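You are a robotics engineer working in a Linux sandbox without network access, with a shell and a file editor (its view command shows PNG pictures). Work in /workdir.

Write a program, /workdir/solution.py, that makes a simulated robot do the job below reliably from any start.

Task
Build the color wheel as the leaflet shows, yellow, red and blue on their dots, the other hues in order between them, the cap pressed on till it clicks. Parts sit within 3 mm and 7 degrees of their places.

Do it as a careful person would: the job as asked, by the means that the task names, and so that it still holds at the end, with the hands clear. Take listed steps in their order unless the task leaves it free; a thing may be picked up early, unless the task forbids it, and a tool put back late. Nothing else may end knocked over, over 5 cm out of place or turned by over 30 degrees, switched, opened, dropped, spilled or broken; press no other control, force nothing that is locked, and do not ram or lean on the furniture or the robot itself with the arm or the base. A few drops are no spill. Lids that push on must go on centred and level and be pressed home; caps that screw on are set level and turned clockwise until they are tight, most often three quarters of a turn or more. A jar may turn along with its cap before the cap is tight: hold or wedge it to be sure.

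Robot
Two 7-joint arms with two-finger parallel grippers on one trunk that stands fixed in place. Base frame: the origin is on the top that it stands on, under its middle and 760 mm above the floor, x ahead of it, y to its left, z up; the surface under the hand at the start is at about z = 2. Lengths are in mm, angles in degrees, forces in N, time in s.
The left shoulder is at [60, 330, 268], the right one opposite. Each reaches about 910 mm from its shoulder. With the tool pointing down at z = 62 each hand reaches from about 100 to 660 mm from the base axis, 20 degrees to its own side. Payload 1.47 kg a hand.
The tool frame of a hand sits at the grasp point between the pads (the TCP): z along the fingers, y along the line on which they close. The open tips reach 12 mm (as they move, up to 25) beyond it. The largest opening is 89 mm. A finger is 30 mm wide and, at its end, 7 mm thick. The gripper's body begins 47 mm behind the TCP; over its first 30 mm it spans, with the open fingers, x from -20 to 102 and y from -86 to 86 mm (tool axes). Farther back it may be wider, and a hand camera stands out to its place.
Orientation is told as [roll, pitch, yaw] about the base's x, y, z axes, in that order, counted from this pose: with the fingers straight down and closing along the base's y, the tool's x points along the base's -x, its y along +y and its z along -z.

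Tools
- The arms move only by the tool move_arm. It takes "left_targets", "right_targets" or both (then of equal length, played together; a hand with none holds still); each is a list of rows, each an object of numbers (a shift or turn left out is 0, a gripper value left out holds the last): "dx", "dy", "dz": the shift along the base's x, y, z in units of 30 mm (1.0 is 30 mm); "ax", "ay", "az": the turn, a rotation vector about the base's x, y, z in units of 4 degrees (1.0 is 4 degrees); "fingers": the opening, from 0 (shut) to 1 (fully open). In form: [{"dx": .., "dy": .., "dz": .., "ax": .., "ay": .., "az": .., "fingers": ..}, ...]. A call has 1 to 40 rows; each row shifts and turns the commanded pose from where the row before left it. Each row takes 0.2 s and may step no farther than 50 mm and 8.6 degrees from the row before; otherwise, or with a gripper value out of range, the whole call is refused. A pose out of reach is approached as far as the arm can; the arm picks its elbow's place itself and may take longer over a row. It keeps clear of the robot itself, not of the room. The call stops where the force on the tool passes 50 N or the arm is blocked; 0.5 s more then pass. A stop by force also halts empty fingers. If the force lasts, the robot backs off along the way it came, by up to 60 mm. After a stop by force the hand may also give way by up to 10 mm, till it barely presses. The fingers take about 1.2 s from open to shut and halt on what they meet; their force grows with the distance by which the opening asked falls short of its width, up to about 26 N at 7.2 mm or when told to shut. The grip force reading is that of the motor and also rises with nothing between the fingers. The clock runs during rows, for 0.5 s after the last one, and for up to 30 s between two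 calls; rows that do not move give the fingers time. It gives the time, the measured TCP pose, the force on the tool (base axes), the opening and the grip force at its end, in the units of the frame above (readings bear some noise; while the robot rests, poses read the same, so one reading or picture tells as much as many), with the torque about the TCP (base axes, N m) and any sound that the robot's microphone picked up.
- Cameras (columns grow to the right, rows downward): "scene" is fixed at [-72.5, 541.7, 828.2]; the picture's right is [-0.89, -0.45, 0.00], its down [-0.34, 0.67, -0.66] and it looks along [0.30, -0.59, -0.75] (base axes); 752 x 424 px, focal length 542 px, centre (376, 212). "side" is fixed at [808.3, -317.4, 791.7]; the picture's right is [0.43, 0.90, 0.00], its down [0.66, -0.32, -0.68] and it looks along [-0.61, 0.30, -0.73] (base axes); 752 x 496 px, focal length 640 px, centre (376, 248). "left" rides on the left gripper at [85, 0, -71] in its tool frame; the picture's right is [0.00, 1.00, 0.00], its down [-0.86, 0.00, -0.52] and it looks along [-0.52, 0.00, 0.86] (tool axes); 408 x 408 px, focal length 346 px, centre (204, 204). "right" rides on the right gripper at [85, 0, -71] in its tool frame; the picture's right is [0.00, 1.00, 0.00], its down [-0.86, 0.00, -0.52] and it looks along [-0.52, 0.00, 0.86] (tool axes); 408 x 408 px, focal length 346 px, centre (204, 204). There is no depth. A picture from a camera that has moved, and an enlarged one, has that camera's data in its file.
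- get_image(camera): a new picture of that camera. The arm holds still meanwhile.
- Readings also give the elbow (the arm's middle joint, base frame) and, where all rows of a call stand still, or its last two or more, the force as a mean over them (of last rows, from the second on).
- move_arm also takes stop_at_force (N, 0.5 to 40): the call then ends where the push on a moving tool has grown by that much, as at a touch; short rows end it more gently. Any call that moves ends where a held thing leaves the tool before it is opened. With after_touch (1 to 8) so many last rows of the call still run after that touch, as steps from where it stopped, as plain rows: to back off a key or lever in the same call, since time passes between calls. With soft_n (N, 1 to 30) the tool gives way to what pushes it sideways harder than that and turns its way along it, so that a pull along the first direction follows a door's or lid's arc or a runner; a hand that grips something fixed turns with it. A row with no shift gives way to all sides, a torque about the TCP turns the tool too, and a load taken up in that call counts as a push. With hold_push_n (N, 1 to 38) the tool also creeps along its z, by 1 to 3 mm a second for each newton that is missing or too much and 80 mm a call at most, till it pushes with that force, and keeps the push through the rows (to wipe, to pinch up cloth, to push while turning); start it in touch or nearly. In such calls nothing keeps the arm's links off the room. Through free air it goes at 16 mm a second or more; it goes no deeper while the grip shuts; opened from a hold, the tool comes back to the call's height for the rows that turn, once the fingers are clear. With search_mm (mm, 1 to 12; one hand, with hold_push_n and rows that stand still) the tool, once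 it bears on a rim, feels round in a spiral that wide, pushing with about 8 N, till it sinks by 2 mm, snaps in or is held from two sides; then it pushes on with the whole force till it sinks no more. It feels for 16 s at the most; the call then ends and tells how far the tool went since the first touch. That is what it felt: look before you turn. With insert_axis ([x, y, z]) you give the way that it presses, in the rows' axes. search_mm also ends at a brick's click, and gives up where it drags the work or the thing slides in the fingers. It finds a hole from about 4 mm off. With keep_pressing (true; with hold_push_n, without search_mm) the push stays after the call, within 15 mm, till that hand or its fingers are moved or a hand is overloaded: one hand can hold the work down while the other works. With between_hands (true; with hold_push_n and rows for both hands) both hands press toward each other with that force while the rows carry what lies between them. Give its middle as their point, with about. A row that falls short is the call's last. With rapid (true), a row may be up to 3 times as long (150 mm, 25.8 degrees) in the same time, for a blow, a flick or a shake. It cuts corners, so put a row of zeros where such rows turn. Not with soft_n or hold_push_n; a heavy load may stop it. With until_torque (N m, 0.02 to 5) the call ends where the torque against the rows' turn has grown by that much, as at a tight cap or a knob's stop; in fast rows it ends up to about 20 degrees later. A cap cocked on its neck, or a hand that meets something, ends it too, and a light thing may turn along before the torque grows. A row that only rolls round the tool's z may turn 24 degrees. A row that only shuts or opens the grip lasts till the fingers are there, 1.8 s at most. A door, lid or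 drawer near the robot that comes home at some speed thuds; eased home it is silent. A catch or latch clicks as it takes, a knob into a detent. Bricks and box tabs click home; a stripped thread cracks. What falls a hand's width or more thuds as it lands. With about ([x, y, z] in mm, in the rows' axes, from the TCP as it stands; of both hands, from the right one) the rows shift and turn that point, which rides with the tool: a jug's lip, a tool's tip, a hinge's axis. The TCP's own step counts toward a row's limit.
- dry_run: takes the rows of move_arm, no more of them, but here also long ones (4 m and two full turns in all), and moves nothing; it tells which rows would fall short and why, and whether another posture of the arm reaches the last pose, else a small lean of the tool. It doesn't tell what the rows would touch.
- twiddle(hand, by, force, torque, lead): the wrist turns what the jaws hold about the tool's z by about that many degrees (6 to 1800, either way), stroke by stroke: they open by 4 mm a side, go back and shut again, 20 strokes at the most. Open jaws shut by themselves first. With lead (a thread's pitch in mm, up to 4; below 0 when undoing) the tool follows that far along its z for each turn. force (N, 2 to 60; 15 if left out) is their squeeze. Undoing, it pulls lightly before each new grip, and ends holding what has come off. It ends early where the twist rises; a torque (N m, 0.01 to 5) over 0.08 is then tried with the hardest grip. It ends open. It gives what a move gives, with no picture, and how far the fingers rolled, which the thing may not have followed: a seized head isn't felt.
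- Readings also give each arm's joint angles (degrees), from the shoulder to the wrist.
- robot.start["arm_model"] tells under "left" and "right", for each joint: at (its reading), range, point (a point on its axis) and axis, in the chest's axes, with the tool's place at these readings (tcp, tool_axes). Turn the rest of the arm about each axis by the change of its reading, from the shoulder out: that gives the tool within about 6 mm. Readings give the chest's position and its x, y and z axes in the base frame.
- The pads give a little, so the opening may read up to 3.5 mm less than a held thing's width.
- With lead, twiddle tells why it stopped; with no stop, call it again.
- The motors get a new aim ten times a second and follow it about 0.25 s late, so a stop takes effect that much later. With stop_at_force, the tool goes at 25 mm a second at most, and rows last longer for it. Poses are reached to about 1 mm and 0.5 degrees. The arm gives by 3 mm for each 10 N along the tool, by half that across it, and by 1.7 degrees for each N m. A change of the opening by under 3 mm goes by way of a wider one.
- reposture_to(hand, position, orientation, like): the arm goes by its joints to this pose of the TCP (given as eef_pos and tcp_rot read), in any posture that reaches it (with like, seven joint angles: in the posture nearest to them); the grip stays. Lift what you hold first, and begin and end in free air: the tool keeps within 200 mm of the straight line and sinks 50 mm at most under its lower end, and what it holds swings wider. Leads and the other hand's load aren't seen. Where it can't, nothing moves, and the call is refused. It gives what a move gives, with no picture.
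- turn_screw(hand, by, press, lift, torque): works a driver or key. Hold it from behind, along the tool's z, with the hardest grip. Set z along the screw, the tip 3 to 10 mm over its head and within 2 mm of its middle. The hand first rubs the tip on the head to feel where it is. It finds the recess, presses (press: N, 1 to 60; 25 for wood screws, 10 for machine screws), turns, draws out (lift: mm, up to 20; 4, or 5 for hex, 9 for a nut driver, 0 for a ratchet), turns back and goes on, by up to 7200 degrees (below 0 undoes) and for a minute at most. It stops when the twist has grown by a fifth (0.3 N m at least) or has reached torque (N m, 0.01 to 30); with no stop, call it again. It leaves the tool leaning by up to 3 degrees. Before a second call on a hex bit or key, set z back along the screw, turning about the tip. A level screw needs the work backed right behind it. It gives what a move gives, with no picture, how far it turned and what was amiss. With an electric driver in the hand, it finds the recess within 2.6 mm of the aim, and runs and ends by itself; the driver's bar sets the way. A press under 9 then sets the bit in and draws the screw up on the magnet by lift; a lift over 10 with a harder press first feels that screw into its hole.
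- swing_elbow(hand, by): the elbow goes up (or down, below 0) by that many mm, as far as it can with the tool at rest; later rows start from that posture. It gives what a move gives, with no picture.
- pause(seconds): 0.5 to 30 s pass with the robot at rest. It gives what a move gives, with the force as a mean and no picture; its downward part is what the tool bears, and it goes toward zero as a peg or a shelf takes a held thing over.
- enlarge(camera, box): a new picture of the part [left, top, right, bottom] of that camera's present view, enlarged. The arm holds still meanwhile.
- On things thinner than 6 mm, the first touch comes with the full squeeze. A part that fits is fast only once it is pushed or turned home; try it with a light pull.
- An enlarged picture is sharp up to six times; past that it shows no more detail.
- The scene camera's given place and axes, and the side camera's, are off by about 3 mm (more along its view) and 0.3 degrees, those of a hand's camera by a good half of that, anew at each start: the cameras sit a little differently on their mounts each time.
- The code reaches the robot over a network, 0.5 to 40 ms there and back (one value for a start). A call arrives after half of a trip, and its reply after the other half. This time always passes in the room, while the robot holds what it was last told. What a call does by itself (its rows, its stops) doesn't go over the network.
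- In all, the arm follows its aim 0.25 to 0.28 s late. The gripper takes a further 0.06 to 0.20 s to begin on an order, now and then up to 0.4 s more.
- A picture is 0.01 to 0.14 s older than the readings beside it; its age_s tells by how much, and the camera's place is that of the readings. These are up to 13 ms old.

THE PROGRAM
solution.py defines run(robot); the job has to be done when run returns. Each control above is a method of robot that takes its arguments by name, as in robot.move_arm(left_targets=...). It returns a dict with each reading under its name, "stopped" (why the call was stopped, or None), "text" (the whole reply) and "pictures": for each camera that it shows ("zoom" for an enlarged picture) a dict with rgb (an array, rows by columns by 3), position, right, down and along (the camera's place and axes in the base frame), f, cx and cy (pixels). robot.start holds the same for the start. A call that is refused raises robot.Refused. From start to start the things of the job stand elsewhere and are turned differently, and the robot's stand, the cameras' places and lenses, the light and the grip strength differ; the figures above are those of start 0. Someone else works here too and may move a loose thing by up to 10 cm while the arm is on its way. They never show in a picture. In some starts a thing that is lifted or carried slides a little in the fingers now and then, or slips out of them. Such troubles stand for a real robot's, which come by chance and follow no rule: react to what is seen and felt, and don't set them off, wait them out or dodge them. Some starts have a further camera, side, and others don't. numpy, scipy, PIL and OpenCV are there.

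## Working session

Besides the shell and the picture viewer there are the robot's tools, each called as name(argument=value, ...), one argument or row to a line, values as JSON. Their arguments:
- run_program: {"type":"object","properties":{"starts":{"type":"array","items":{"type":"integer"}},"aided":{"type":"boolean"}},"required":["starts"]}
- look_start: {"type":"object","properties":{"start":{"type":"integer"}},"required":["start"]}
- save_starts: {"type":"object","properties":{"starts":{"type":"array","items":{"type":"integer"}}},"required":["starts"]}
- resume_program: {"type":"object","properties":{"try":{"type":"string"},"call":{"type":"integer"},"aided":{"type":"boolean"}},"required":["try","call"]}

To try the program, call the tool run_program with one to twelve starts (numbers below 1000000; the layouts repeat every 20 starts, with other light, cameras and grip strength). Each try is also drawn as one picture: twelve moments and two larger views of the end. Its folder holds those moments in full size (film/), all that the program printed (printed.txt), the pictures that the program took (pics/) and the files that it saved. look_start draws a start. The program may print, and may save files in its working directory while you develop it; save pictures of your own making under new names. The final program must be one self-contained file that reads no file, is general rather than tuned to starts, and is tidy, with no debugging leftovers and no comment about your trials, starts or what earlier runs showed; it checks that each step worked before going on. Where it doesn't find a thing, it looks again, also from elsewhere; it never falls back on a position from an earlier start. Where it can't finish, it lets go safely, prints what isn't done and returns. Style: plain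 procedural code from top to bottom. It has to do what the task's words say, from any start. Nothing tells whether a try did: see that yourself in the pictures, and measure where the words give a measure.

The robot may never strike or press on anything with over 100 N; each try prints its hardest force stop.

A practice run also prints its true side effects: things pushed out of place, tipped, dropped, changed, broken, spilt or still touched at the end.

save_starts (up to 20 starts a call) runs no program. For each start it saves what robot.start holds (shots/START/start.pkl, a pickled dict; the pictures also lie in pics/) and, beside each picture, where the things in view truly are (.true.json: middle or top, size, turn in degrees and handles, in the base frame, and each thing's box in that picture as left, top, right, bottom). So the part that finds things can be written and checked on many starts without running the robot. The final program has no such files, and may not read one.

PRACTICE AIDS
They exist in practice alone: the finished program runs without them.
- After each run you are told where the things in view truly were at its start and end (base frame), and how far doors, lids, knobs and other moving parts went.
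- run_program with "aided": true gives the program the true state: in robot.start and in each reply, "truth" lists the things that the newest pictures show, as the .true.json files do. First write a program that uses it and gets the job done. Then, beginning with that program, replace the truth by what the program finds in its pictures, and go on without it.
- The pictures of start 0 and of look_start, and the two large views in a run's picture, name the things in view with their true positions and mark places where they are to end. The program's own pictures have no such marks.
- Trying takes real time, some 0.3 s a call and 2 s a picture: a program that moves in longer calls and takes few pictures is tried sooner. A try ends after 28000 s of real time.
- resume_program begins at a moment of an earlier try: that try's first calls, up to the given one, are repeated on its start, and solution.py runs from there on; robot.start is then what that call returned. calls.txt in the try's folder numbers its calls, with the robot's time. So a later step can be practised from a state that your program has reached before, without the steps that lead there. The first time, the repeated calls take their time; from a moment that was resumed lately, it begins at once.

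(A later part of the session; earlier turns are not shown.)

```bash
cd /workdir; cat src/p0_head.py src/p1_shapes.py src/p4_arm.py
```

```text
"""Builds the color wheel: center pieces, twelve tiles, collar, pointer and cap.

Every part is located by fitting its shape to hand-camera pictures, measured again in the fingers over its
place, lowered by touch and checked once it is let go. Lengths are in mm, angles in degrees, forces in N.
"""
import collections
import itertools

import cv2
import numpy as np
from scipy.spatial import ConvexHull
from scipy.spatial.transform import Rotation


# ---------------------------------------------------------------- frames

def frame(axes=np.eye(3), origin=(0, 0, 0)):
    pose = np.eye(4)
    pose[:3, :3], pose[:3, 3] = axes, origin
    return pose


def shift(x=0, y=0, z=0):
    return frame(origin=(x, y, z))


def turn(x=0, y=0, z=0):
    return frame(Rotation.from_rotvec([x, y, z], degrees=True).as_matrix())


def inverse(pose):
    return np.linalg.inv(pose)


def place(pose, points):
    """Points given in a frame (or in a stack of frames), as seen from outside it."""
    return np.asarray(points, float) @ np.swapaxes(pose[..., :3, :3], -1, -2) + pose[..., None, :3, 3]


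def twist(pose):
    """The shift and the rotation vector of a pose."""
    return np.r_[pose[:3, 3], Rotation.from_matrix(pose[:3, :3]).as_rotvec(degrees=True)]


def untwist(six):
    return shift(*six[:3]) @ turn(*six[3:])


def tilt(pose):
    return np.degrees(np.arccos(np.clip(pose[..., 2, 2], -1, 1)))


def unit(vectors):
    return vectors / (np.linalg.norm(vectors, axis=-1, keepdims=True) + 1e-12)


# ---------------------------------------------------------------- shapes of the kit

def circle(radius, sides=24, phase=0.0):
    angle = np.radians(phase + np.arange(sides) * 360 / sides)
    return radius * np.c_[np.cos(angle), np.sin(angle)]


def mirrored(half):
    """A counterclockwise outline from its half at positive y."""
    return np.array(half + [(x, -y) for x, y in half[::-1] if y], float)


def solid(outline, *levels):
    """The corners of a convex solid: an outline at several heights, each drawn in by some mm."""
    side = unit(np.roll(outline, -1, 0) - outline)
    inward = np.c_[-side[:, 1], side[:, 0]]
    before = np.roll(inward, 1, 0)
    mitre = (inward + before) / (1 + (inward * before).sum(1, keepdims=True))
    return np.concatenate([np.c_[outline + inset * mitre, np.full(len(outline), z)] for z, inset in levels])


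def box(xs, ys, zs):
    return np.array(list(itertools.product(xs, ys, zs)), float)


def faces(corners):
    return np.unique(ConvexHull(corners).equations.round(4), axis=0)


def edge_samples(start, end, normal_a, normal_b, spacing):
    """Rows of: point, piece of edge, and the normals of the two faces that meet there."""
    count = max(1, round(np.linalg.norm(end - start) / spacing))
    piece = (end - start) / count
    return [np.r_[start + (i + .5) * piece, piece, normal_a, normal_b] for i in range(count)]


def shape(solids, marks=(), spacing=2.0):
    """A thing made of convex solids; marks are further edges on it: (outline, height, +1 facing up or -1 down)."""
    rows, sharp = [], []
    for corners in solids:
        hull = ConvexHull(corners)
        for i, j in zip(np.repeat(np.arange(len(hull.simplices)), 3), hull.neighbors.ravel()):
            a, b = hull.equations[i, :3], hull.equations[j, :3]
            if i < j and a @ b < .9995:
                start, end = corners[np.intersect1d(hull.simplices[i], hull.simplices[j])]
                samples = edge_samples(start, end, a, b, spacing)
                rows += samples
                sharp += [a @ b < .5] * len(samples)
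    for outline, z, facing in marks:
        rim = np.c_[outline, np.full(len(outline), z)]
        for start, end in zip(rim, np.roll(rim, 1, 0)):
            samples = edge_samples(start, end, (0, 0, facing), (0, 0, facing), spacing)
            rows += samples
            sharp += [True] * len(samples)
    corners = np.concatenate(solids)
    return {'edges': np.array(rows).reshape(-1, 4, 3), 'sharp': np.array(sharp), 'solids': solids,
            'faces': [faces(s) for s in solids], 'corners': corners[ConvexHull(corners).vertices]}


def plate(half):
    return solid(mirrored(half), (0, 1), (1, 0), (8.2, 0), (8.9, .7))


# A part's frame: z up from its bottom, through its knob or hole; x outward once it is in the wheel.
FLOOR, RIM, PIN_TOP, INNER, OUTER = 18.0, 23.1, 66.0, 30.1, 67.2
RIM_OUTLINE = circle(89.8 / np.cos(np.radians(15)), 12, 15)
BASE_BODY = solid(RIM_OUTLINE, (0, 0), (RIM, 0))
ROUND_KNOB = solid(circle(6.1), (8, 0), (24.3, 0), (25, .7))
SQUARE_KNOB = solid(mirrored([(5.75, 5.75), (-5.75, 5.75)]), (8, 0), (21.6, 0), (22.3, .7))
TILE = plate([(14.95, 20.1), (-14.95, 12.1)])
BLADE = mirrored([(61, .1), (8, 6.15)])
SHAPES = {
    'center': shape([plate([(18.5, 13.0), (5.4, 35.7), (-4.4, 41.2), (-18.95, 16.05)]), ROUND_KNOB]),
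    'round tile': shape([TILE, ROUND_KNOB]),
    'square tile': shape([TILE, SQUARE_KNOB]),
    'collar': shape([solid(circle(8.45), (.4, 0), (23.6, 0))], [(circle(4.4), 23.7, 1), (circle(4.4), .3, -1)]),
    'pointer': shape([solid(circle(10.8), (.2, 0), (10.8, 0))] + [solid(s * BLADE, (4.3, 0), (6.7, 0)) for s in (1, -1)]),
    'cap': shape([solid(circle(8), (0, 0), (12.1, 0), (15.1, 1.4))], [(circle(6.6), 15.1, 1), (circle(4.2), -.01, -1)]),
}
BASE = shape([solid(circle(3.85), (RIM, 0), (PIN_TOP - 2, 0), (PIN_TOP, 2))],
             [(RIM_OUTLINE, RIM, 1), (circle(9.5), RIM - .2, 1)]
             + [(circle(9.4, 16) + r * way, FLOOR + .2, 1) for way in circle(1, 3) for r in (INNER, OUTER)], 3.5)
TRAY = shape([box((-89.7, 89.7), (-112.7, 112.7), (-8, 0))], spacing=5)

# Hue, its spread, least and most saturation; for a gray, +1 if it is lighter than what is round it and -1 if darker.
Paint = collections.namedtuple('Paint', 'hue spread least most shade', defaults=(2, 0))
BROWN, BLACK, WHITE = Paint(25, 8, .27, .75), Paint(0, 999, -1, .3, -1), Paint(0, 999, -1, .3, 1)
# Clockwise round the wheel from the yellow dot.
PAINTS = {'yellow': Paint(54.5, 9, .5), 'amber': Paint(39, 7.5, .58), 'orange': Paint(23, 6, .58),
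          'vermilion': Paint(11.5, 5, .55), 'red': Paint(0, 7, .48), 'magenta': Paint(331, 15, .4),
          'violet': Paint(274, 16, .3), 'indigo': Paint(245, 13, .3), 'blue': Paint(220, 12, .42),
          'teal': Paint(181, 18, .36), 'green': Paint(128, 22, .36), 'lime': Paint(84, 16, .48)}
# The base's red, green and blue, as shares of their mean.
WOOD = np.array([1.17, 1.06, .77])


def new_part(name, kind, paint, home):
    return {'name': name, 'kind': kind, 'shape': SHAPES[kind], 'paint': paint, 'home': home, 'pose': None,
            'views': [], 'done': False, 'on_pin': not home[:2, 3].any()}


def kit():
    """The parts in the leaflet's order, each with its place in the base's frame."""
    def pocket(hue, radius):
        return turn(z=-30 * list(PAINTS).index(hue)) @ shift(radius, 0, FLOOR)

    primaries, secondaries = ['blue', 'red', 'yellow'], ['green', 'violet', 'orange']
    tertiaries = ['lime', 'teal', 'indigo', 'magenta', 'vermilion', 'amber']
    return ([new_part(hue + ' center piece', 'center', PAINTS[hue], pocket(hue, INNER)) for hue in primaries]
            + [new_part(hue + ' tile', 'round tile', PAINTS[hue], pocket(hue, OUTER)) for hue in primaries + secondaries]
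            + [new_part(hue + ' tile', 'square tile', PAINTS[hue], pocket(hue, OUTER)) for hue in tertiaries]
            + [new_part('collar', 'collar', BROWN, shift(z=RIM)),
               new_part('pointer', 'pointer', BLACK, shift(z=RIM + 24)),
               new_part('cap', 'cap', WHITE, shift(z=RIM + 35))])


# ---------------------------------------------------------------- the arms

DOWN = frame(np.diag([-1., 1., -1.]))
TURNS = np.array([turn(z=angle) for angle in range(0, 360, 15)])
SIDES = {'left': 1, 'right': -1}
OTHER = {'left': 'right', 'right': 'left'}
ROBOT = {}
HELD = {'left': None, 'right': None}


class Stuck(Exception):
    """The job cannot go on."""


def call(control, **arguments):
    """Uses one of the robot's controls and keeps its readings and what was heard."""
    reply = getattr(ROBOT['link'], control)(**arguments)
    if 'left_eef_pos' in reply:
        ROBOT['now'] = reply
    if reply.get('heard'):
        ROBOT['sounds'] += f" {reply['heard']}"
    return reply


def reading(hand, name):
    return np.array(ROBOT['now'][f'{hand}_{name}'], float)


def tool(hand):
    axes = Rotation.from_euler('xyz', reading(hand, 'tcp_rot'), degrees=True).as_matrix()
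    return frame(axes, reading(hand, 'eef_pos')) @ DOWN


def shoulder(hand):
    return ROBOT['chest'] + ROBOT['arms'][hand]['point'][0]


def forward(hand, angles):
    """Tool poses, joint points and joint axes for rows of joint angles."""
    arm = ROBOT['arms'][hand]
    axes, origin = np.tile(np.eye(3), (len(angles), 1, 1)), np.tile(ROBOT['chest'], (len(angles), 1))
    points, pivots = [], []
    for point, axis, change in zip(np.array(arm['point']), unit(np.array(arm['axis'])), (angles - arm['at']).T):
        points.append(axes @ point + origin)
        pivots.append(axes @ axis)
        axes = axes @ Rotation.from_rotvec(change[:, None] * axis, degrees=True).as_matrix()
        origin = points[-1] - axes @ point
    poses = np.tile(np.eye(4), (len(angles), 1, 1))
    poses[:, :3, :3], poses[:, :3, 3] = axes @ np.array(arm['tool_axes']).T, axes @ arm['tcp'] + origin
    return poses, np.stack(points, 1), np.stack(pivots, 1)


def column_gap(hand, poses):
    """For each tool pose, the mm that are left before the hand is too near to either arm's column."""
    body = place(poses, [(0, 0, 0), (0, 0, -20), (0, 0, -100), (0, 0, -245), (85, 0, -75)])[..., :2]
    own, other = (np.linalg.norm(body - shoulder(one)[:2], axis=2) for one in (hand, OTHER[hand]))
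    return np.minimum(own - (103, 114, 130, 140, 100), (other - (110, 125, 190, 200, 140)) / 2).min(1)


def postures(hand, poses):
    """Joint angles for tool poses, with the elbow up, and the degrees left before the arm is cramped."""
    wrist = poses[:, :3, 3] - 245 * poses[:, :3, 2] - shoulder(hand)
    angles = np.tile([0., -10, 0, 135, 0, 55, 0], (len(poses), 1))
    angles[:, 0] = np.degrees(np.arctan2(wrist[:, 1], wrist[:, 0])) * np.sign(ROBOT['arms'][hand]['axis'][0][2])
    reached, _, pivots = forward(hand, angles)
    have, want = reached[:, :3, 0], poses[:, :3, 0]
    angles[:, 6] = np.degrees(np.arctan2((np.cross(have, want) * pivots[:, 6]).sum(1), (have * want).sum(1)))
    free = [0, 1, 3, 4, 5, 6]
    for _ in range(12):
        reached, points, pivots = forward(hand, angles)
        swing = Rotation.from_matrix(poses[:, :3, :3] @ reached[:, :3, :3].transpose(0, 2, 1)).as_rotvec()
        miss = np.c_[poses[:, :3, 3] - reached[:, :3, 3], 200 * swing]
        rates = np.concatenate([np.cross(pivots, reached[:, None, :3, 3] - points), 200 * pivots], 2)[:, free]
        step = np.degrees(np.linalg.solve(rates @ rates.transpose(0, 2, 1) + 30 * np.eye(6), rates @ miss[..., None]))[..., 0]
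        angles[:, free] += step * np.minimum(1, 25 / (np.abs(step).max(1, keepdims=True) + 1e-9))
    angles[:, 6] = (angles[:, 6] + 180) % 360 - 180
    least, most = np.array([(-110, 110), (-80, 100), (-99, 99), (40, 180), (-100, 100), (15, 150), (-170, 170)]).T
    slack = np.c_[angles - least, most - angles, column_gap(hand, poses)].min(1)
    return angles, np.where(np.linalg.norm(miss, axis=1) < 1, slack, -99)


def rows_along(start, poses, stride=45, swing=8.3, fingers=None):
    """The rows of move_arm that lead through the poses."""
    rows = []
    for pose in poses:
        move = pose[:3, 3] - start[:3, 3]
        spin = Rotation.from_matrix(pose[:3, :3] @ start[:3, :3].T).as_rotvec(degrees=True)
        count = int(max(np.linalg.norm(move) / stride, np.linalg.norm(spin) / swing)) + 1
        rows += [dict(zip(('dx', 'dy', 'dz', 'ax', 'ay', 'az'), map(float, np.r_[move / 30, spin / 4] / count)))] * count
        start = pose
    return rows if fingers is None else [dict(row, fingers=fingers / 89) for row in rows]


def drive(hand, poses, stride=45, fingers=None, rest=2, **options):
    """Moves a hand through the poses and lets it come to rest. Gives why it was stopped, or None."""
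    rows = rows_along(tool(hand), poses, stride, fingers=fingers) + [{'dx': 0.}] * rest
    for first in range(0, len(rows), 40):
        stopped = call('move_arm', **{hand + '_targets': rows[first:first + 40]}, **options)['stopped']
        if stopped:
            return stopped
    return None


def set_fingers(hand, width):
    call('move_arm', **{hand + '_targets': [{'fingers': width / 89}, {'dx': 0.}]})
    return float(reading(hand, 'width'))


def take_view(hand, target=None, radius=None):
    """A picture from a hand's camera, if asked enlarged round a point."""
    if target is None:
        picture = call('get_image', camera=hand)['pictures'][hand]
    else:
        whole = ROBOT['link'].start['pictures'][hand]
        x, y, depth = place(inverse(tool(hand) @ MOUNT[hand]), [target])[0]
        size = whole['rgb'].shape[0]
        half = int(np.clip(radius * whole['f'] / depth, size / 10, size / 2))
        u, v = np.clip(whole['f'] * np.array([x, y]) / depth + (whole['cx'], whole['cy']), half, size - half).astype(int).tolist()
        picture = call('enlarge', camera=hand, box=[u - half, v - half, u + half, v + half])['pictures']['zoom']
    return make_view(picture, hand, tool(hand), float(reading(hand, 'width')))


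# ---------------------------------------------------------------- keeping clear of things

CELL, MAP_CORNER, MAP_SIZE = 1.5, np.array([-150., -900.]), (640, 1200)
CLUTTER, LOOSE = 27, 45
WORLD = {}


def map_cells():
    return MAP_CORNER + CELL * np.stack(np.indices(MAP_SIZE), -1)


def cell_of(points):
    index = np.clip(np.round((points[..., :2] - MAP_CORNER) / CELL).astype(int), 0, np.array(MAP_SIZE) - 1)
    return index[..., 0], index[..., 1]


def stamp(heights, corners):
    """Raises a height map to the top of a convex solid."""
    planes = faces(corners)
    (i0, i1), (j0, j1) = cell_of(np.array([corners.min(0), corners.max(0)]))
    cells = MAP_CORNER + CELL * (np.stack(np.indices((i1 - i0 + 1, j1 - j0 + 1)), -1) + (i0, j0))
    z = -(cells @ planes[:, :2].T + planes[:, 3]) / np.where(planes[:, 2] == 0, 1e-6, planes[:, 2])
    top, bottom = z[..., planes[:, 2] >= 0].min(-1), z[..., planes[:, 2] < 0].max(-1)
    patch = heights[i0:i1 + 1, j0:j1 + 1]
    patch[:] = np.maximum(patch, np.where(top >= bottom, top, 0))


def bare_room():
    """The height map before anything is seen: the table, and the robot's own columns."""
    heights, cells = np.full(MAP_SIZE, TABLE, np.float32), map_cells()
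    heights[np.linalg.norm(cells, axis=2) < 75] = 900
    for hand in SIDES:
        distance = np.linalg.norm(cells - shoulder(hand)[:2], axis=2)
        heights[distance < 80], heights[distance < 60] = 15, 380
    return heights


def obstacles(without=None, brush=3):
    """Height maps of all that is known but one part: as it is for the fingers, widened for the rest of the hand."""
    heights = WORLD['room'].copy()
    if without is not None and without['pose'] is not None:
        heights[(heights == CLUTTER) & (np.linalg.norm(map_cells() - middle(without)[:2], axis=2) < 50)] = TABLE
    if WORLD['base'] is not None:
        for corners in [BASE_BODY] + BASE['solids']:
            stamp(heights, place(WORLD['base'], corners))
    for part in WORLD['parts']:
        if part is not without and part['pose'] is not None:
            for corners in part['shape']['solids']:
                stamp(heights, place(part['pose'], corners))
    return [cv2.dilate(heights, disc(n)) for n in (brush, brush + 10)]


def shell(xs, ys, zs, spacing):
    """Points all over a box."""
    lines = [np.linspace(a, b, int(np.ceil(abs(b - a) / spacing)) + 1) for a, b in (xs, ys, zs)]
    points = np.array(list(itertools.product(*lines)))
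    return points[((points == points.min(0)) | (points == points.max(0))).any(1)]


BULK = np.concatenate([shell((-37, 37), (-53, 53), (-160, -45), 16), shell((72, 111), (-15, 15), (-97, -64), 14),
                       shell((35, 80), (-15, 15), (-125, -90), 16), shell((-60, -33), (-22, 22), (-118, -80), 16),
                       solid(circle(46, 12), *[(z, 0) for z in range(-300, -160, 20)])])


def finger_points(width):
    tip, half = fingertip(width), width / 2
    one = np.concatenate([shell((-15.5, 15.5), (half, half + 7), (tip - 21, tip), 4),
                          shell((-10, 10), (half + 7, half + 13), (tip - 40, tip - 12), 6),
                          shell((-14, 14), (half, half + 50), (-55, tip - 40), 7)])
    return np.concatenate([one, one * (1, -1, 1)])


def clearance(maps, poses, width, load=None):
    """For each tool pose, the least height of the hand and its load above the maps."""
    def above(heights, points):
        placed = (place(some, points) for some in np.array_split(poses, len(poses) // 200 + 1))
        return np.concatenate([(some[..., 2] - heights[cell_of(some)]).min(1) for some in placed])

    gap = np.minimum(above(maps[0], finger_points(width)), above(maps[1], BULK) - 6)
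    return gap if load is None else np.minimum(gap, above(maps[0], load))


def forearm_clearance(maps, hand, angles):
    points = forward(hand, angles)[1]
    line = points[:, 3:4] + np.linspace(0, 1, 8)[:, None] * (points[:, 5:6] - points[:, 3:4])
    line = line[:, :, None] + 60 * np.array([(0, 0, -1), (.7, 0, -.7), (1, 0, 0)])
    heights = maps[1][cell_of(line)]
    return (line[..., 2] - np.where(heights > 370, 0, heights)).min((1, 2))


def swing(hand, first, last):
    """The joint angles and tool poses on the way from one posture to another, and the straight line beside it."""
    part = np.linspace(0, 1, int((np.abs(last - first) * (3, 3, 2, 3, 2, 2, 1)).max() / 8) + 2)[:, None]
    angles = first + part * (last - first)
    poses = forward(hand, angles)[0]
    return angles, poses, poses[0, :3, 3] + part * (poses[-1, :3, 3] - poses[0, :3, 3])


def route(hand, goal, maps, width, load):
    """Postures that lead freely to a tool pose, as low and as few as may be; None if there are none."""
    def free(first, last):
        angles, poses, straight = swing(hand, first, last)
        return (np.linalg.norm(poses[:, :3, 3] - straight, axis=1).max() < 110
                and poses[:, 2, 3].min() > straight[:, 2].min() - 25
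                and clearance(maps, poses, width, load).min() >= margin and forearm_clearance(maps, hand, angles).min() > 0)

    now, end = reading(hand, 'joint angles'), postures(hand, goal[None])[0][0]
    _, swung, straight = swing(hand, now, end)
    margin = min(8, clearance(maps, swung[[0, -1]], width, load).min() - 2)
    for lift, bend in itertools.product((0, 25, 60, 120, 200, 280), (.5, 0, 1)):
        poses = swung.copy()
        poses[:, :3, 3] = straight + (bend, bend, 0) * (swung[:, :3, 3] - straight)
        poses[:, 2, 3] = np.maximum(poses[:, 2, 3], straight[:, 2].min() + lift)
        angles, slack = postures(hand, poses[np.linspace(0, len(poses) - 1, 9).round().astype(int)])
        left, way = list(angles[slack > -3]) + [end], [now]
        while left:
            reached = next((i for i in reversed(range(len(left))) if free(way[-1], left[i])), None)
            if reached is None:
                break
            way, left = way + [left[reached]], left[reached + 1:]
        if not left:
            return way[1:]
    return None


def follow(hand, goal):
    """Takes a hand, with what it holds, to a pose by a free way. Gives whether it got there."""
    part, maps = HELD[hand], [np.maximum(heights, LOOSE) for heights in obstacles()]
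    way = route(hand, goal, maps, float(reading(hand, 'width')), part and place(part['held'], part['shape']['corners']))
    if way is None:
        return False
    for angles, pose in zip(way, [*forward(hand, np.array(way))[0][:-1], goal]):
        orientation = Rotation.from_matrix((pose @ DOWN)[:3, :3]).as_euler('xyz', degrees=True)
        try:
            if call('reposture_to', hand=hand, position=pose[:3, 3].tolist(), orientation=orientation.tolist(),
                    like=angles.tolist())['stopped']:
                return False
        except ROBOT['link'].Refused:
            return False
    drive(hand, [], rest=1)
    off = twist(inverse(goal) @ tool(hand))
    return np.linalg.norm(off[:3]) < 6 and np.linalg.norm(off[3:]) < 3


def upright(hand, spot, roll):
    """The pose at a spot in which the hand points down with about this angle of its last joint."""
    poses = shift(*spot) @ TURNS @ DOWN
    return poses[np.abs(postures(hand, poses)[0][:, 6] - np.clip(roll, -140, 140)).argmin()]


def travel(hand, goal, fingers=None):
    """Takes a hand to a pose, if need be by way of a roomy spot to turn in. Gives whether it got there."""
    if fingers and not HELD[hand] and abs(fingers - reading(hand, 'width')) > 2:
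        set_fingers(hand, fingers)
    if follow(hand, goal):
        return True
    rolls = reading(hand, 'joint angles')[6], postures(hand, goal[None])[0][0, 6]
    return all(follow(hand, pose) for pose in [upright(hand, (240, 70 * SIDES[hand], 230), roll) for roll in rolls] + [goal])


def park(hand):
    """Lifts a hand and takes it out to its own side, clear of the work and of the other arm."""
    spot = shoulder(hand) * (1, 1, 0) + (180, 290 * SIDES[hand], 400)
    rolls = np.clip(reading(hand, 'joint angles')[6], -100, 100), 0
    return np.linalg.norm(tool(hand)[:3, 3] - spot) < 20 or any(travel(hand, upright(hand, spot, roll)) for roll in rolls)


def make_room(hand):
    if not park(OTHER[hand]):
        raise Stuck('the other arm could not be moved out of the way')


def look(hand, point, distance, unlike=(), radius=None, slants=(0, 15, 31, 45)):
    """A view of a point, from a side that differs from the views given; None if there is no such place."""
    poses = np.array([turn(z=yaw) @ turn(y=31.2 - slant) @ DOWN for yaw in range(0, 360, 15) for slant in slants])
    sight = (poses @ MOUNT[hand])[:, :3, 2]
    poses[:, :3, 3] = point - distance * sight - (poses @ MOUNT[hand])[:, :3, 3]
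    make_room(hand)
    maps = obstacles()
    angles, slack = postures(hand, poses)
    cost = np.abs(angles - reading(hand, 'joint angles')) @ (1, 1, 0, 1, 1, 1, .4) + 4 * np.maximum(25 - slack, 0)
    for view in unlike:
        apart = np.degrees(np.arccos(np.clip(sight @ unit(point - camera(view)[:3, 3]), -1, 1)))
        cost += 12 * np.maximum(35 - apart, 0)
    cost[(slack < 5) | (clearance(maps, poses, 89) < 25)] = np.inf
    for _ in range(3):
        index = cost.argmin()
        if np.isfinite(cost[index]) and travel(hand, poses[index], 89):
            return take_view(hand, point if radius else None, radius)
        cost[poses[:, :3, 0] @ poses[index, :3, 0] > .6] = np.inf
    return None
```

```bash
cd /workdir; cat src/p6_plan.py src/p7_job.py
```

```text
# ---------------------------------------------------------------- choosing a grip

# Width of the knob or body, the opening to go round it, the heights between which it is gripped, the height that the
# pads must stay above, the degrees between the ways to close on it and between turns that leave the part alike.
Handle = collections.namedtuple('Handle', 'width opening low high floor closings alike')
HANDLES = {'center': Handle(12.2, 22, 9, 24.3, 11, 15, 360), 'round tile': Handle(12.2, 22, 9, 24.3, 11, 15, 360),
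           'square tile': Handle(11.5, 21, 9, 21.6, 11, 90, 360), 'collar': Handle(16.9, 24, .5, 23.5, -99, 15, 15),
           'pointer': Handle(21.6, 31, .5, 10.5, 2, 180, 180), 'cap': Handle(16, 24, .5, 12, -99, 15, 15)}


def profiles(handle):
    """Tool poses on a part that close along its y, and what each costs for a less sure hold."""
    axis, found = np.linspace((0, 0, handle.low), (0, 0, handle.high), 40), []
    for pitch, aside in itertools.product(range(-180, 180, 15), (0, -6, 6, -11.5, 11.5) + (-16, 16) * (handle.floor < 0)):
        fitting = []
        for depth in np.arange(8.5, -3, -1):
            grip = shift(z=(handle.low + handle.high) / 2) @ turn(y=pitch) @ DOWN @ shift(-aside, 0, depth - 25)
            x, _, z = place(inverse(grip), axis).T
            contact = ((np.abs(x) < 14) & (z < 24)).mean() * (handle.high - handle.low)
            if contact > 5.5 and place(grip, box((-15.5, 15.5), (0,), (0, 25)))[:, 2].min() >= handle.floor:
                fitting.append((grip, 30 / contact + abs(aside) / 20))
        found += fitting[:8:2] if handle.floor < 0 else fitting[:1]
    return np.array([grip for grip, _ in found]), np.array([cost for _, cost in found])


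PROFILES = {kind: profiles(handle) for kind, handle in HANDLES.items()}
APPROACH = 65


def backed(poses, distance):
    """Tool poses drawn back from a grip, as near to straight up as the pads allow."""
    closing, drawn = poses[..., :3, 1], poses.copy()
    drawn[..., :3, 3] += distance * unit(np.array([0, 0, 1]) - closing[..., 2:] * closing)
    return drawn


def ease(hand, poses, width, maps, margin=1.2):
    """What it costs to have the tool at each pose; infinite where it would touch something or be cramped."""
    lean = tilt(poses @ DOWN)
    cost, at = np.full(len(poses), np.inf), np.nonzero(lean < 62)[0]
    if len(at):
        coarse = np.c_[poses[at, :3, :3].reshape(-1, 9) * 50, (poses[at, :2, 3] - poses[at[0], :2, 3]) / 70].round()
        _, one, same = np.unique(coarse, axis=0, return_index=True, return_inverse=True)
        angles, slack = postures(hand, poses[at[one]])
        slack = np.where(forearm_clearance(maps, hand, angles) > 0, slack, -99)[same.ravel()]
        slack = np.min([slack, column_gap(hand, poses[at]), column_gap(hand, backed(poses[at], APPROACH))], 0)
        at, slack = at[slack > 4], slack[slack > 4]
        gap, roomy = clearance(maps, poses[at], width), clearance([maps[1]] * 2, poses[at], width) > 0
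        stretch = np.linalg.norm(poses[at, :2, 3] - shoulder(hand)[:2], axis=1)
        cost[at] = np.where(gap > margin, (lean[at] / 12) ** 2 + np.maximum(25 - slack, 0) ** 2 / 50 + np.maximum(3 - gap, 0)
                            + 1.5 * ~roomy + np.maximum(stretch - 400, 0) / 60, np.inf)
    for failed in (pose for other, pose in WORLD['failed'] if other == hand):
        near = np.linalg.norm(poses[:, :3, 3] - failed[:3, 3], axis=1) < 40
        cost += near * (3 + 12 * ((poses[:, :3, :3] * failed[:3, :3]).sum((1, 2)) > 2.8))
    return cost


def grip_costs(hand, part, pose, width, maps, wanted=slice(None)):
    """The cost of each profile at each turn about the part's axis."""
    grips, step = PROFILES[part['kind']][0], HANDLES[part['kind']].closings // 15
    costs = np.full((len(grips), len(TURNS)), np.inf)
    poses = pose @ TURNS[::step] @ grips[wanted, None]
    costs[wanted, ::step] = ease(hand, poses.reshape(-1, 4, 4), width, maps).reshape(poses.shape[:2])
    return costs


def alike(part, pose):
    """The poses that a part may be taken to have. A round one is turned to have its y level."""
    if HANDLES[part['kind']].alike == 15:
        pose = pose @ turn(z=np.degrees(np.arctan2(pose[2, 1], pose[2, 0])))
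    return [pose, pose @ shift(z=24) @ turn(y=180)] if part['kind'] == 'collar' else [pose]


def picks(part, start):
    """The ways to pick a part up: hand, the pose that it is taken to have, and the costs of the grips."""
    handle, maps, poses = HANDLES[part['kind']], obstacles(part), alike(part, start)
    if handle.alike == 15 and tilt(start) > 45:
        poses += [pose @ turn(z=7.5) for pose in poses]
    return [(hand, pose, grip_costs(hand, part, pose, handle.opening, maps) + PROFILES[part['kind']][1][:, None])
            for hand, pose in itertools.product(SIDES, poses)]


def best_move(part, ways, target):
    """The cheapest of the ways to pick a part up that also lets it be put at a pose: cost, hand, pose and grip."""
    handle, maps, moves = HANDLES[part['kind']], obstacles(part), []
    for hand, pose, costs in ways:
        least = costs.min(1)
        put = grip_costs(hand, part, target, handle.width + 6, maps, np.isfinite(least) & (least <= np.sort(least)[:60].max()))
        costs = costs + np.min([np.roll(put, k, 1) for k in range(0, len(TURNS), handle.alike // 15)], 0)
        profile, k = np.unravel_index(costs.argmin(), costs.shape)
        moves.append((costs[profile, k], hand, pose, TURNS[k] @ PROFILES[part['kind']][0][profile]))
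    return min(moves, key=lambda move: move[0])


def homes(part):
    """Where a part may be let go to end at home, and what that costs: the collar can slide the last of the way."""
    return [(WORLD['base'] @ part['home'] @ shift(z=drop), drop / 3) for drop in ((0, 8, 16) if part['kind'] == 'collar' else (0,))]


def rests(part, attitudes):
    """For some free spots on the table or the tile tray, poses in which a part touches them, turned all round."""
    heights, cells, scores = obstacles(part)[0], map_cells(), []
    size = np.linalg.norm(part['shape']['corners'][:, :2], axis=1).max()
    for flat in (heights < TABLE + .1, (np.abs(heights - TRAY_TOP) < .5) & (cells[..., 1] > WORLD['base'][1, 3])):
        spare = cv2.distanceTransform(flat.astype(np.uint8), cv2.DIST_L2, 5) * CELL - size
        scores.append(np.minimum(spare, 40) + 5 * np.minimum(spare - 12, 0) - np.linalg.norm((cells - (250, 0)) * (.25, .06), axis=2))
    score = np.where(cells[..., 0] > 130, np.max(scores, 0), -np.inf)
    turned = [spin @ frame(attitude[:3, :3]) for attitude in attitudes for spin in TURNS[::3]]
    found = []
    for _ in range(4):
        spot, level = cells.reshape(-1, 2)[score.argmax()], heights.ravel()[score.argmax()]
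        found.append([shift(*(spot - middle(part, pose)[:2]), level - lowest(part, pose)) @ pose for pose in turned])
        score[np.linalg.norm(cells - spot, axis=2) < 90] = -np.inf
    return found


def way_home(part, ways):
    moves = [(best_move(part, ways, home), extra) for home, extra in homes(part)]
    return min(((move[0] + extra, *move[1:]) for move, extra in moves), key=lambda move: move[0])


def plan(part):
    """A hand, the part's pose and a grip that take it home; or else, with a pose to rest it in, nearer to that."""
    ways = picks(part, part['pose'])
    cost, *move = way_home(part, ways)
    if cost < (55 if tilt(part['pose']) > 55 else 35):
        return *move, None
    attitudes = [np.eye(4), part['pose']] + [turn(y=90)] * (part['kind'] == 'cap')
    for poses in rests(part, attitudes):
        for first, rest in sorted(((best_move(part, ways, rest), rest) for rest in poses), key=lambda pair: pair[0][0]):
            settled = rest if tilt(rest) > 45 else shift(*rest[:2, 3], lowest(part, rest)) @ turn(z=twist(rest)[5])
            if first[0] < cost and way_home(part, picks(part, settled))[0] < min(50, cost - 12):
                return *first[1:], rest
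    if np.isinf(cost):
        raise Stuck(f"no grip was found for the {part['name']}")
    return *move, None


# ---------------------------------------------------------------- moving a part

def feel(hand, goal, force=4):
    """Moves to a pose, slowly at the end, till something is touched. Gives the mm that were left."""
    way = goal[:3, 3] - tool(hand)[:3, 3]
    near = shift(*-unit(way) * 14) @ goal
    if np.linalg.norm(way) < 18 or not drive(hand, [near], 4, rest=0, stop_at_force=force):
        drive(hand, [goal], 1.5, stop_at_force=force)
    return (goal[:3, 3] - tool(hand)[:3, 3]) @ unit(way)


def holds(hand, part):
    return -4.5 < reading(hand, 'width') - HANDLES[part['kind']].width < 4


def carried(hand):
    """The pose of the part in a hand."""
    return tool(hand) @ HELD[hand]['held']


def let_go(hand, part):
    """Opens the fingers just enough and draws back."""
    if holds(hand, part) or reading(hand, 'width') > 2:
        set_fingers(hand, max(HANDLES[part['kind']].width, reading(hand, 'width')) + 6)
    if HELD[hand]:
        part['pose'], HELD[hand] = carried(hand), None
    drive(hand, [backed(tool(hand), 20)], 5, rest=0)
    drive(hand, [shift(z=45) @ tool(hand)], 20)


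def take_hold(hand, part, grip):
    """Checks that a part is still there and grips it. Gives whether it is held."""
    make_room(hand)
    if not travel(hand, backed(part['pose'] @ grip, APPROACH), HANDLES[part['kind']].opening):
        WORLD['failed'].append((hand, part['pose'] @ grip))
        return False
    view, others = take_view(hand, middle(part), close_up(part) - 15), hiding(part)
    pose, _ = settle(part['views'] + [view], part, part['pose'], (2, 1.5, 1, .7), others)
    if support([view], part, pose, others) < .5 * support(part['views'], part, pose, others):
        WORLD['failed'].append((hand, part['pose'] @ grip))
        return False
    part['pose'] = shift(z=footing(part, pose)[0]) @ pose
    goal = part['pose'] @ grip
    drive(hand, [backed(goal, 40)], 20, rest=1)
    short = feel(hand, goal)
    if short > 1.5:
        drive(hand, [backed(tool(hand), 1)])
    if short < 6:
        set_fingers(hand, 0)
    if short >= 6 or not holds(hand, part):
        WORLD['failed'].append((hand, goal))
        let_go(hand, part)
        return False
    part.update(held=inverse(tool(hand)) @ part['pose'], origin=part['pose'], pose=None)
    HELD[hand] = part
    return True


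def lift(hand, part):
    drive(hand, [backed(tool(hand), 14)], 4, rest=0)
    drive(hand, [shift(z=max(85 - lowest(part, carried(hand)), 0)) @ tool(hand)], 20, rest=1)


def measure_held(hand, part):
    """Looks how a part sits in the fingers, where it may have slid. Gives whether it was seen there."""
    def fitted(guess, play, reaches):
        pose = fit([view], part['shape'], guess, None if part['on_pin'] else part['paint'], play, reaches, axes=pads)[0]
        return pose, support([view], dict(part, paint=None), pose)

    view = take_view(hand, middle(part, carried(hand)), close_up(part) - 20)
    if not holds(hand, part):
        return False
    closing, up = tool(hand)[:3, 1], backed(tool(hand), 1)[:3, 3] - tool(hand)[:3, 3]
    pads = frame(np.array([np.cross(closing, up), closing, up]).T, place(tool(hand), [(0, 0, 20)])[0])
    pose, best = fitted(carried(hand), (.3, 1.5, .5, 1, .4, 3), (2, 1.5, 1, .7, .7))
    for along, down, pitch in sorted(itertools.product((0, -6, 6), (0, 5), (0, -18, 18)), key=np.count_nonzero):
        if best > .87:
            break
        guess = pads @ shift(along, 0, -down) @ turn(y=pitch) @ inverse(pads) @ carried(hand)
        slid, share = fitted(guess, (2, 1.5, 3, 2, 6, 8), (4, 3, 2, 1.5, 1, .7, .7))
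        share -= .05 + .03 * np.count_nonzero((along, down, pitch))
        if share > best:
            pose, best = slid, share
    if best > .62:
        part['held'] = inverse(tool(hand)) @ pose
    return best > .62


def base_in_place(hand, part):
    """Whether a hand over the base sees it where it was."""
    others = hiding() + [moved_faces(carried(hand), planes) for planes in part['shape']['faces']]
    pose, share = fit([take_view(hand)], BASE, WORLD['base'], None, (2, 2, .5, .2, .2, 1.5), (3, 2, 1.5, 1, 1), others)
    off = twist(inverse(WORLD['base']) @ pose)
    return share > .5 and np.linalg.norm(off[:2]) < 1.1 and abs(off[5]) < .9


def hover(hand, part, targets):
    """Carries a part over the easiest of the targets, turned in any way that leaves it alike. Gives that one, or None."""
    handle, maps = HANDLES[part['kind']], obstacles(brush=1)
    spins = TURNS[::handle.alike // 15]
    poses = np.concatenate([target @ spins for target, _ in targets])
    tools = poses @ inverse(part['held'])
    costs = ease(hand, tools, handle.width + 6, maps, -1) + np.repeat([extra for _, extra in targets], len(spins))
    costs += np.abs(postures(hand, tools)[0][:, 6] - reading(hand, 'joint angles')[6]) / 200
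    for index in costs.argsort()[:min(5, np.isfinite(costs).sum())]:
        if travel(hand, shift(z=PIN_TOP + 20 - lowest(part, poses[index])) @ tools[index]):
            return poses[index]
        WORLD['failed'].append((hand, tools[index]))
    return None


def line_up(hand, part, wanted):
    """Brings a held part to a pose by sight, coming from above. Gives whether it is still seen in the fingers."""
    for tries in range(4):
        goal = wanted @ inverse(part['held'])
        if tries == 0:
            drive(hand, [shift(z=max(tool(hand)[2, 3] - goal[2, 3], 0)) @ goal], rest=0)
        drive(hand, [goal], 5, stop_at_force=4)
        if not measure_held(hand, part):
            return False
        off = twist(inverse(wanted) @ carried(hand))
        if np.linalg.norm(off[:2]) < .7 + .15 * tries and abs(off[2]) < 3 and np.linalg.norm(off[3:]) < 2:
            break
    return True


def lower(hand, target, force=4):
    """Lowers a held part by touch. Gives the mm that it stays above the target."""
    feel(hand, shift(z=target[2, 3] - 1.5 - carried(hand)[2, 3]) @ tool(hand), force)
    return carried(hand)[2, 3] - target[2, 3]


def search(hand, target):
    """Feels round for the pin. Gives the mm that the held part stays above the target."""
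    call('move_arm', **{hand + '_targets': [{'dx': 0.}] * 5}, hold_push_n=8, search_mm=4, insert_axis=[0, 0, -1])
    return carried(hand)[2, 3] - target[2, 3]


def clicked():
    """Whether the cap was heard to snap on, and not to pop off since."""
    return max(ROBOT['sounds'].rfind(sound) for sound in ('snap', 'click')) > ROBOT['sounds'].rfind('pop')


def press(hand, forces):
    """Pushes down, a little harder each time, till the cap clicks."""
    for force in forces:
        if not clicked():
            drive(hand, [shift(z=-2 - .5 * force) @ tool(hand)], 1, stop_at_force=force)


def put_aside(hand, part, rest=None):
    """Sets a held part down at the pose given, else on a free spot or where it was picked up, else where it is."""
    if holds(hand, part):
        poses = [rest] if rest is not None else np.concatenate(rests(part, [np.eye(4), part['origin']]))
        target = hover(hand, part, [(pose, 0) for pose in poses] + [(part['origin'], 30)])
        if target is not None and measure_held(hand, part):
            line_up(hand, part, shift(z=10) @ target)
        if holds(hand, part):
            lower(hand, shift(z=-lowest(part, carried(hand))) @ carried(hand))
    let_go(hand, part)


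def put_home(hand, part):
    """Takes a held part to its place in the wheel and lowers it there. Gives whether it went in."""
    for tries in range(4):
        target, held = hover(hand, part, homes(part)), part['held']
        if target is None or not measure_held(hand, part):
            return False
        slide = twist(inverse(held) @ part['held'])
        if tries < 2 and not base_in_place(hand, part):
            follow_base([OTHER[hand]])
            make_room(hand)
        elif tries > 1 or np.linalg.norm(slide) < 5:
            entry = WORLD['base'][2, 3] + (PIN_TOP if part['on_pin'] else RIM) + 4 - target[2, 3]
            if not line_up(hand, part, shift(z=entry) @ target):
                return False
            seated = max(entry - 12, 3) if part['on_pin'] else 2.5
            high = lower(hand, target, 9 if part['on_pin'] else 4)
            if part['on_pin'] and high > seated:
                high = search(hand, target)
            if high < seated:
                if part['kind'] == 'cap':
                    press(hand, (9, 13))
                return True
            drive(hand, [shift(z=entry + 15 - high) @ tool(hand)], 5)
    return False


def press_cap(part):
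    """Pushes on the cap with shut fingertips."""
    poses = part['pose'] @ shift(z=part['shape']['corners'][:, 2].max() + fingertip(0) + 30) @ TURNS @ DOWN
    costs = {hand: ease(hand, poses, 0, obstacles()) for hand in SIDES}
    hand = min(SIDES, key=lambda hand: costs[hand].min())
    goal = poses[costs[hand].argmin()]
    make_room(hand)
    set_fingers(hand, 0)
    if travel(hand, goal):
        feel(hand, shift(z=-33) @ goal)
        press(hand, (10, 16, 22, 28))
        drive(hand, [goal], 10)
    WORLD['failed'].append((hand, goal))


def swivel(hand, part):
    """Turns the held pointer on the pin till it points as on the leaflet."""
    home = WORLD['base'] @ part['home']
    yaw = (twist(inverse(carried(hand)) @ home)[5] + 90) % 180 - 90
    steps = [home @ turn(z=angle) @ inverse(home) @ tool(hand) for angle in np.linspace(0, yaw, int(abs(yaw) / 4) + 2)[1:]]
    drive(hand, steps, stop_at_force=8)


def move(part, only_turn):
    """Makes one try to bring a located part home, or to where it can be gripped better."""
    hand, part['pose'], grip, rest = plan(part)
    if not take_hold(hand, part, grip):
        return
    if only_turn:
        swivel(hand, part)
        let_go(hand, part)
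        return
    lift(hand, part)
    if rest is None and put_home(hand, part):
        let_go(hand, part)
    else:
        put_aside(hand, part, rest)


def install(part):
    """Brings a part home, trying anew till it is seen to be there."""
    part['done'] = False
    for attempt in range(12):
        if attempt in (4, 8):
            resurvey()
        locate(part)
        distance = misplacement(part, part['pose'])[0]
        if part['kind'] == 'cap' and distance < 4 and not clicked():
            press_cap(part)
        elif at_home(part, part['pose']):
            part['done'] = True
            return
        elif part['kind'] == 'cap' and clicked():
            follow_base(nearest_first(WORLD['base'][:3, 3])[:1])
        else:
            move(part, part['kind'] == 'pointer' and distance < 3)
    raise Stuck(f"the {part['name']} could not be put in its place")


def review():
    """Looks over the wheel. Gives the parts that were put in but are not seen to be in their places."""
    views, astray = follow_base(nearest_first(WORLD['base'][:3, 3])[:1]), []
    for part in WORLD['parts']:
        if part['done'] and part['kind'] != 'collar':
            pose, share = settle(views, part, part['pose'], others=hiding(part))
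            if share < .45 or not at_home(part, pose):
                astray.append(part)
    return astray


def stand_clear():
    """Sets down what is still held and takes both hands away."""
    for hand in sorted(SIDES, key=lambda hand: HELD[hand] is None):
        if HELD[hand]:
            put_aside(hand, HELD[hand])
        park(hand)


def assemble(parts):
    """Puts parts in, then looks over the wheel and puts right what has shifted."""
    for may_review in (True, True, False):
        for part in parts:
            install(part)
        parts = review() if may_review and parts else []


def run(robot):
    try:
        begin(robot)
        assemble(WORLD['parts'][:-3])
        assemble(WORLD['parts'][-3:])
    except (Stuck, robot.Refused) as reason:
        print(f'Stopped: {reason}.')
    stand_clear()
    missing = [part['name'] for part in WORLD['parts'] if not part['done']]
    print(f"Not done: {', '.join(missing)}." if missing else 'The color wheel is built.')
```

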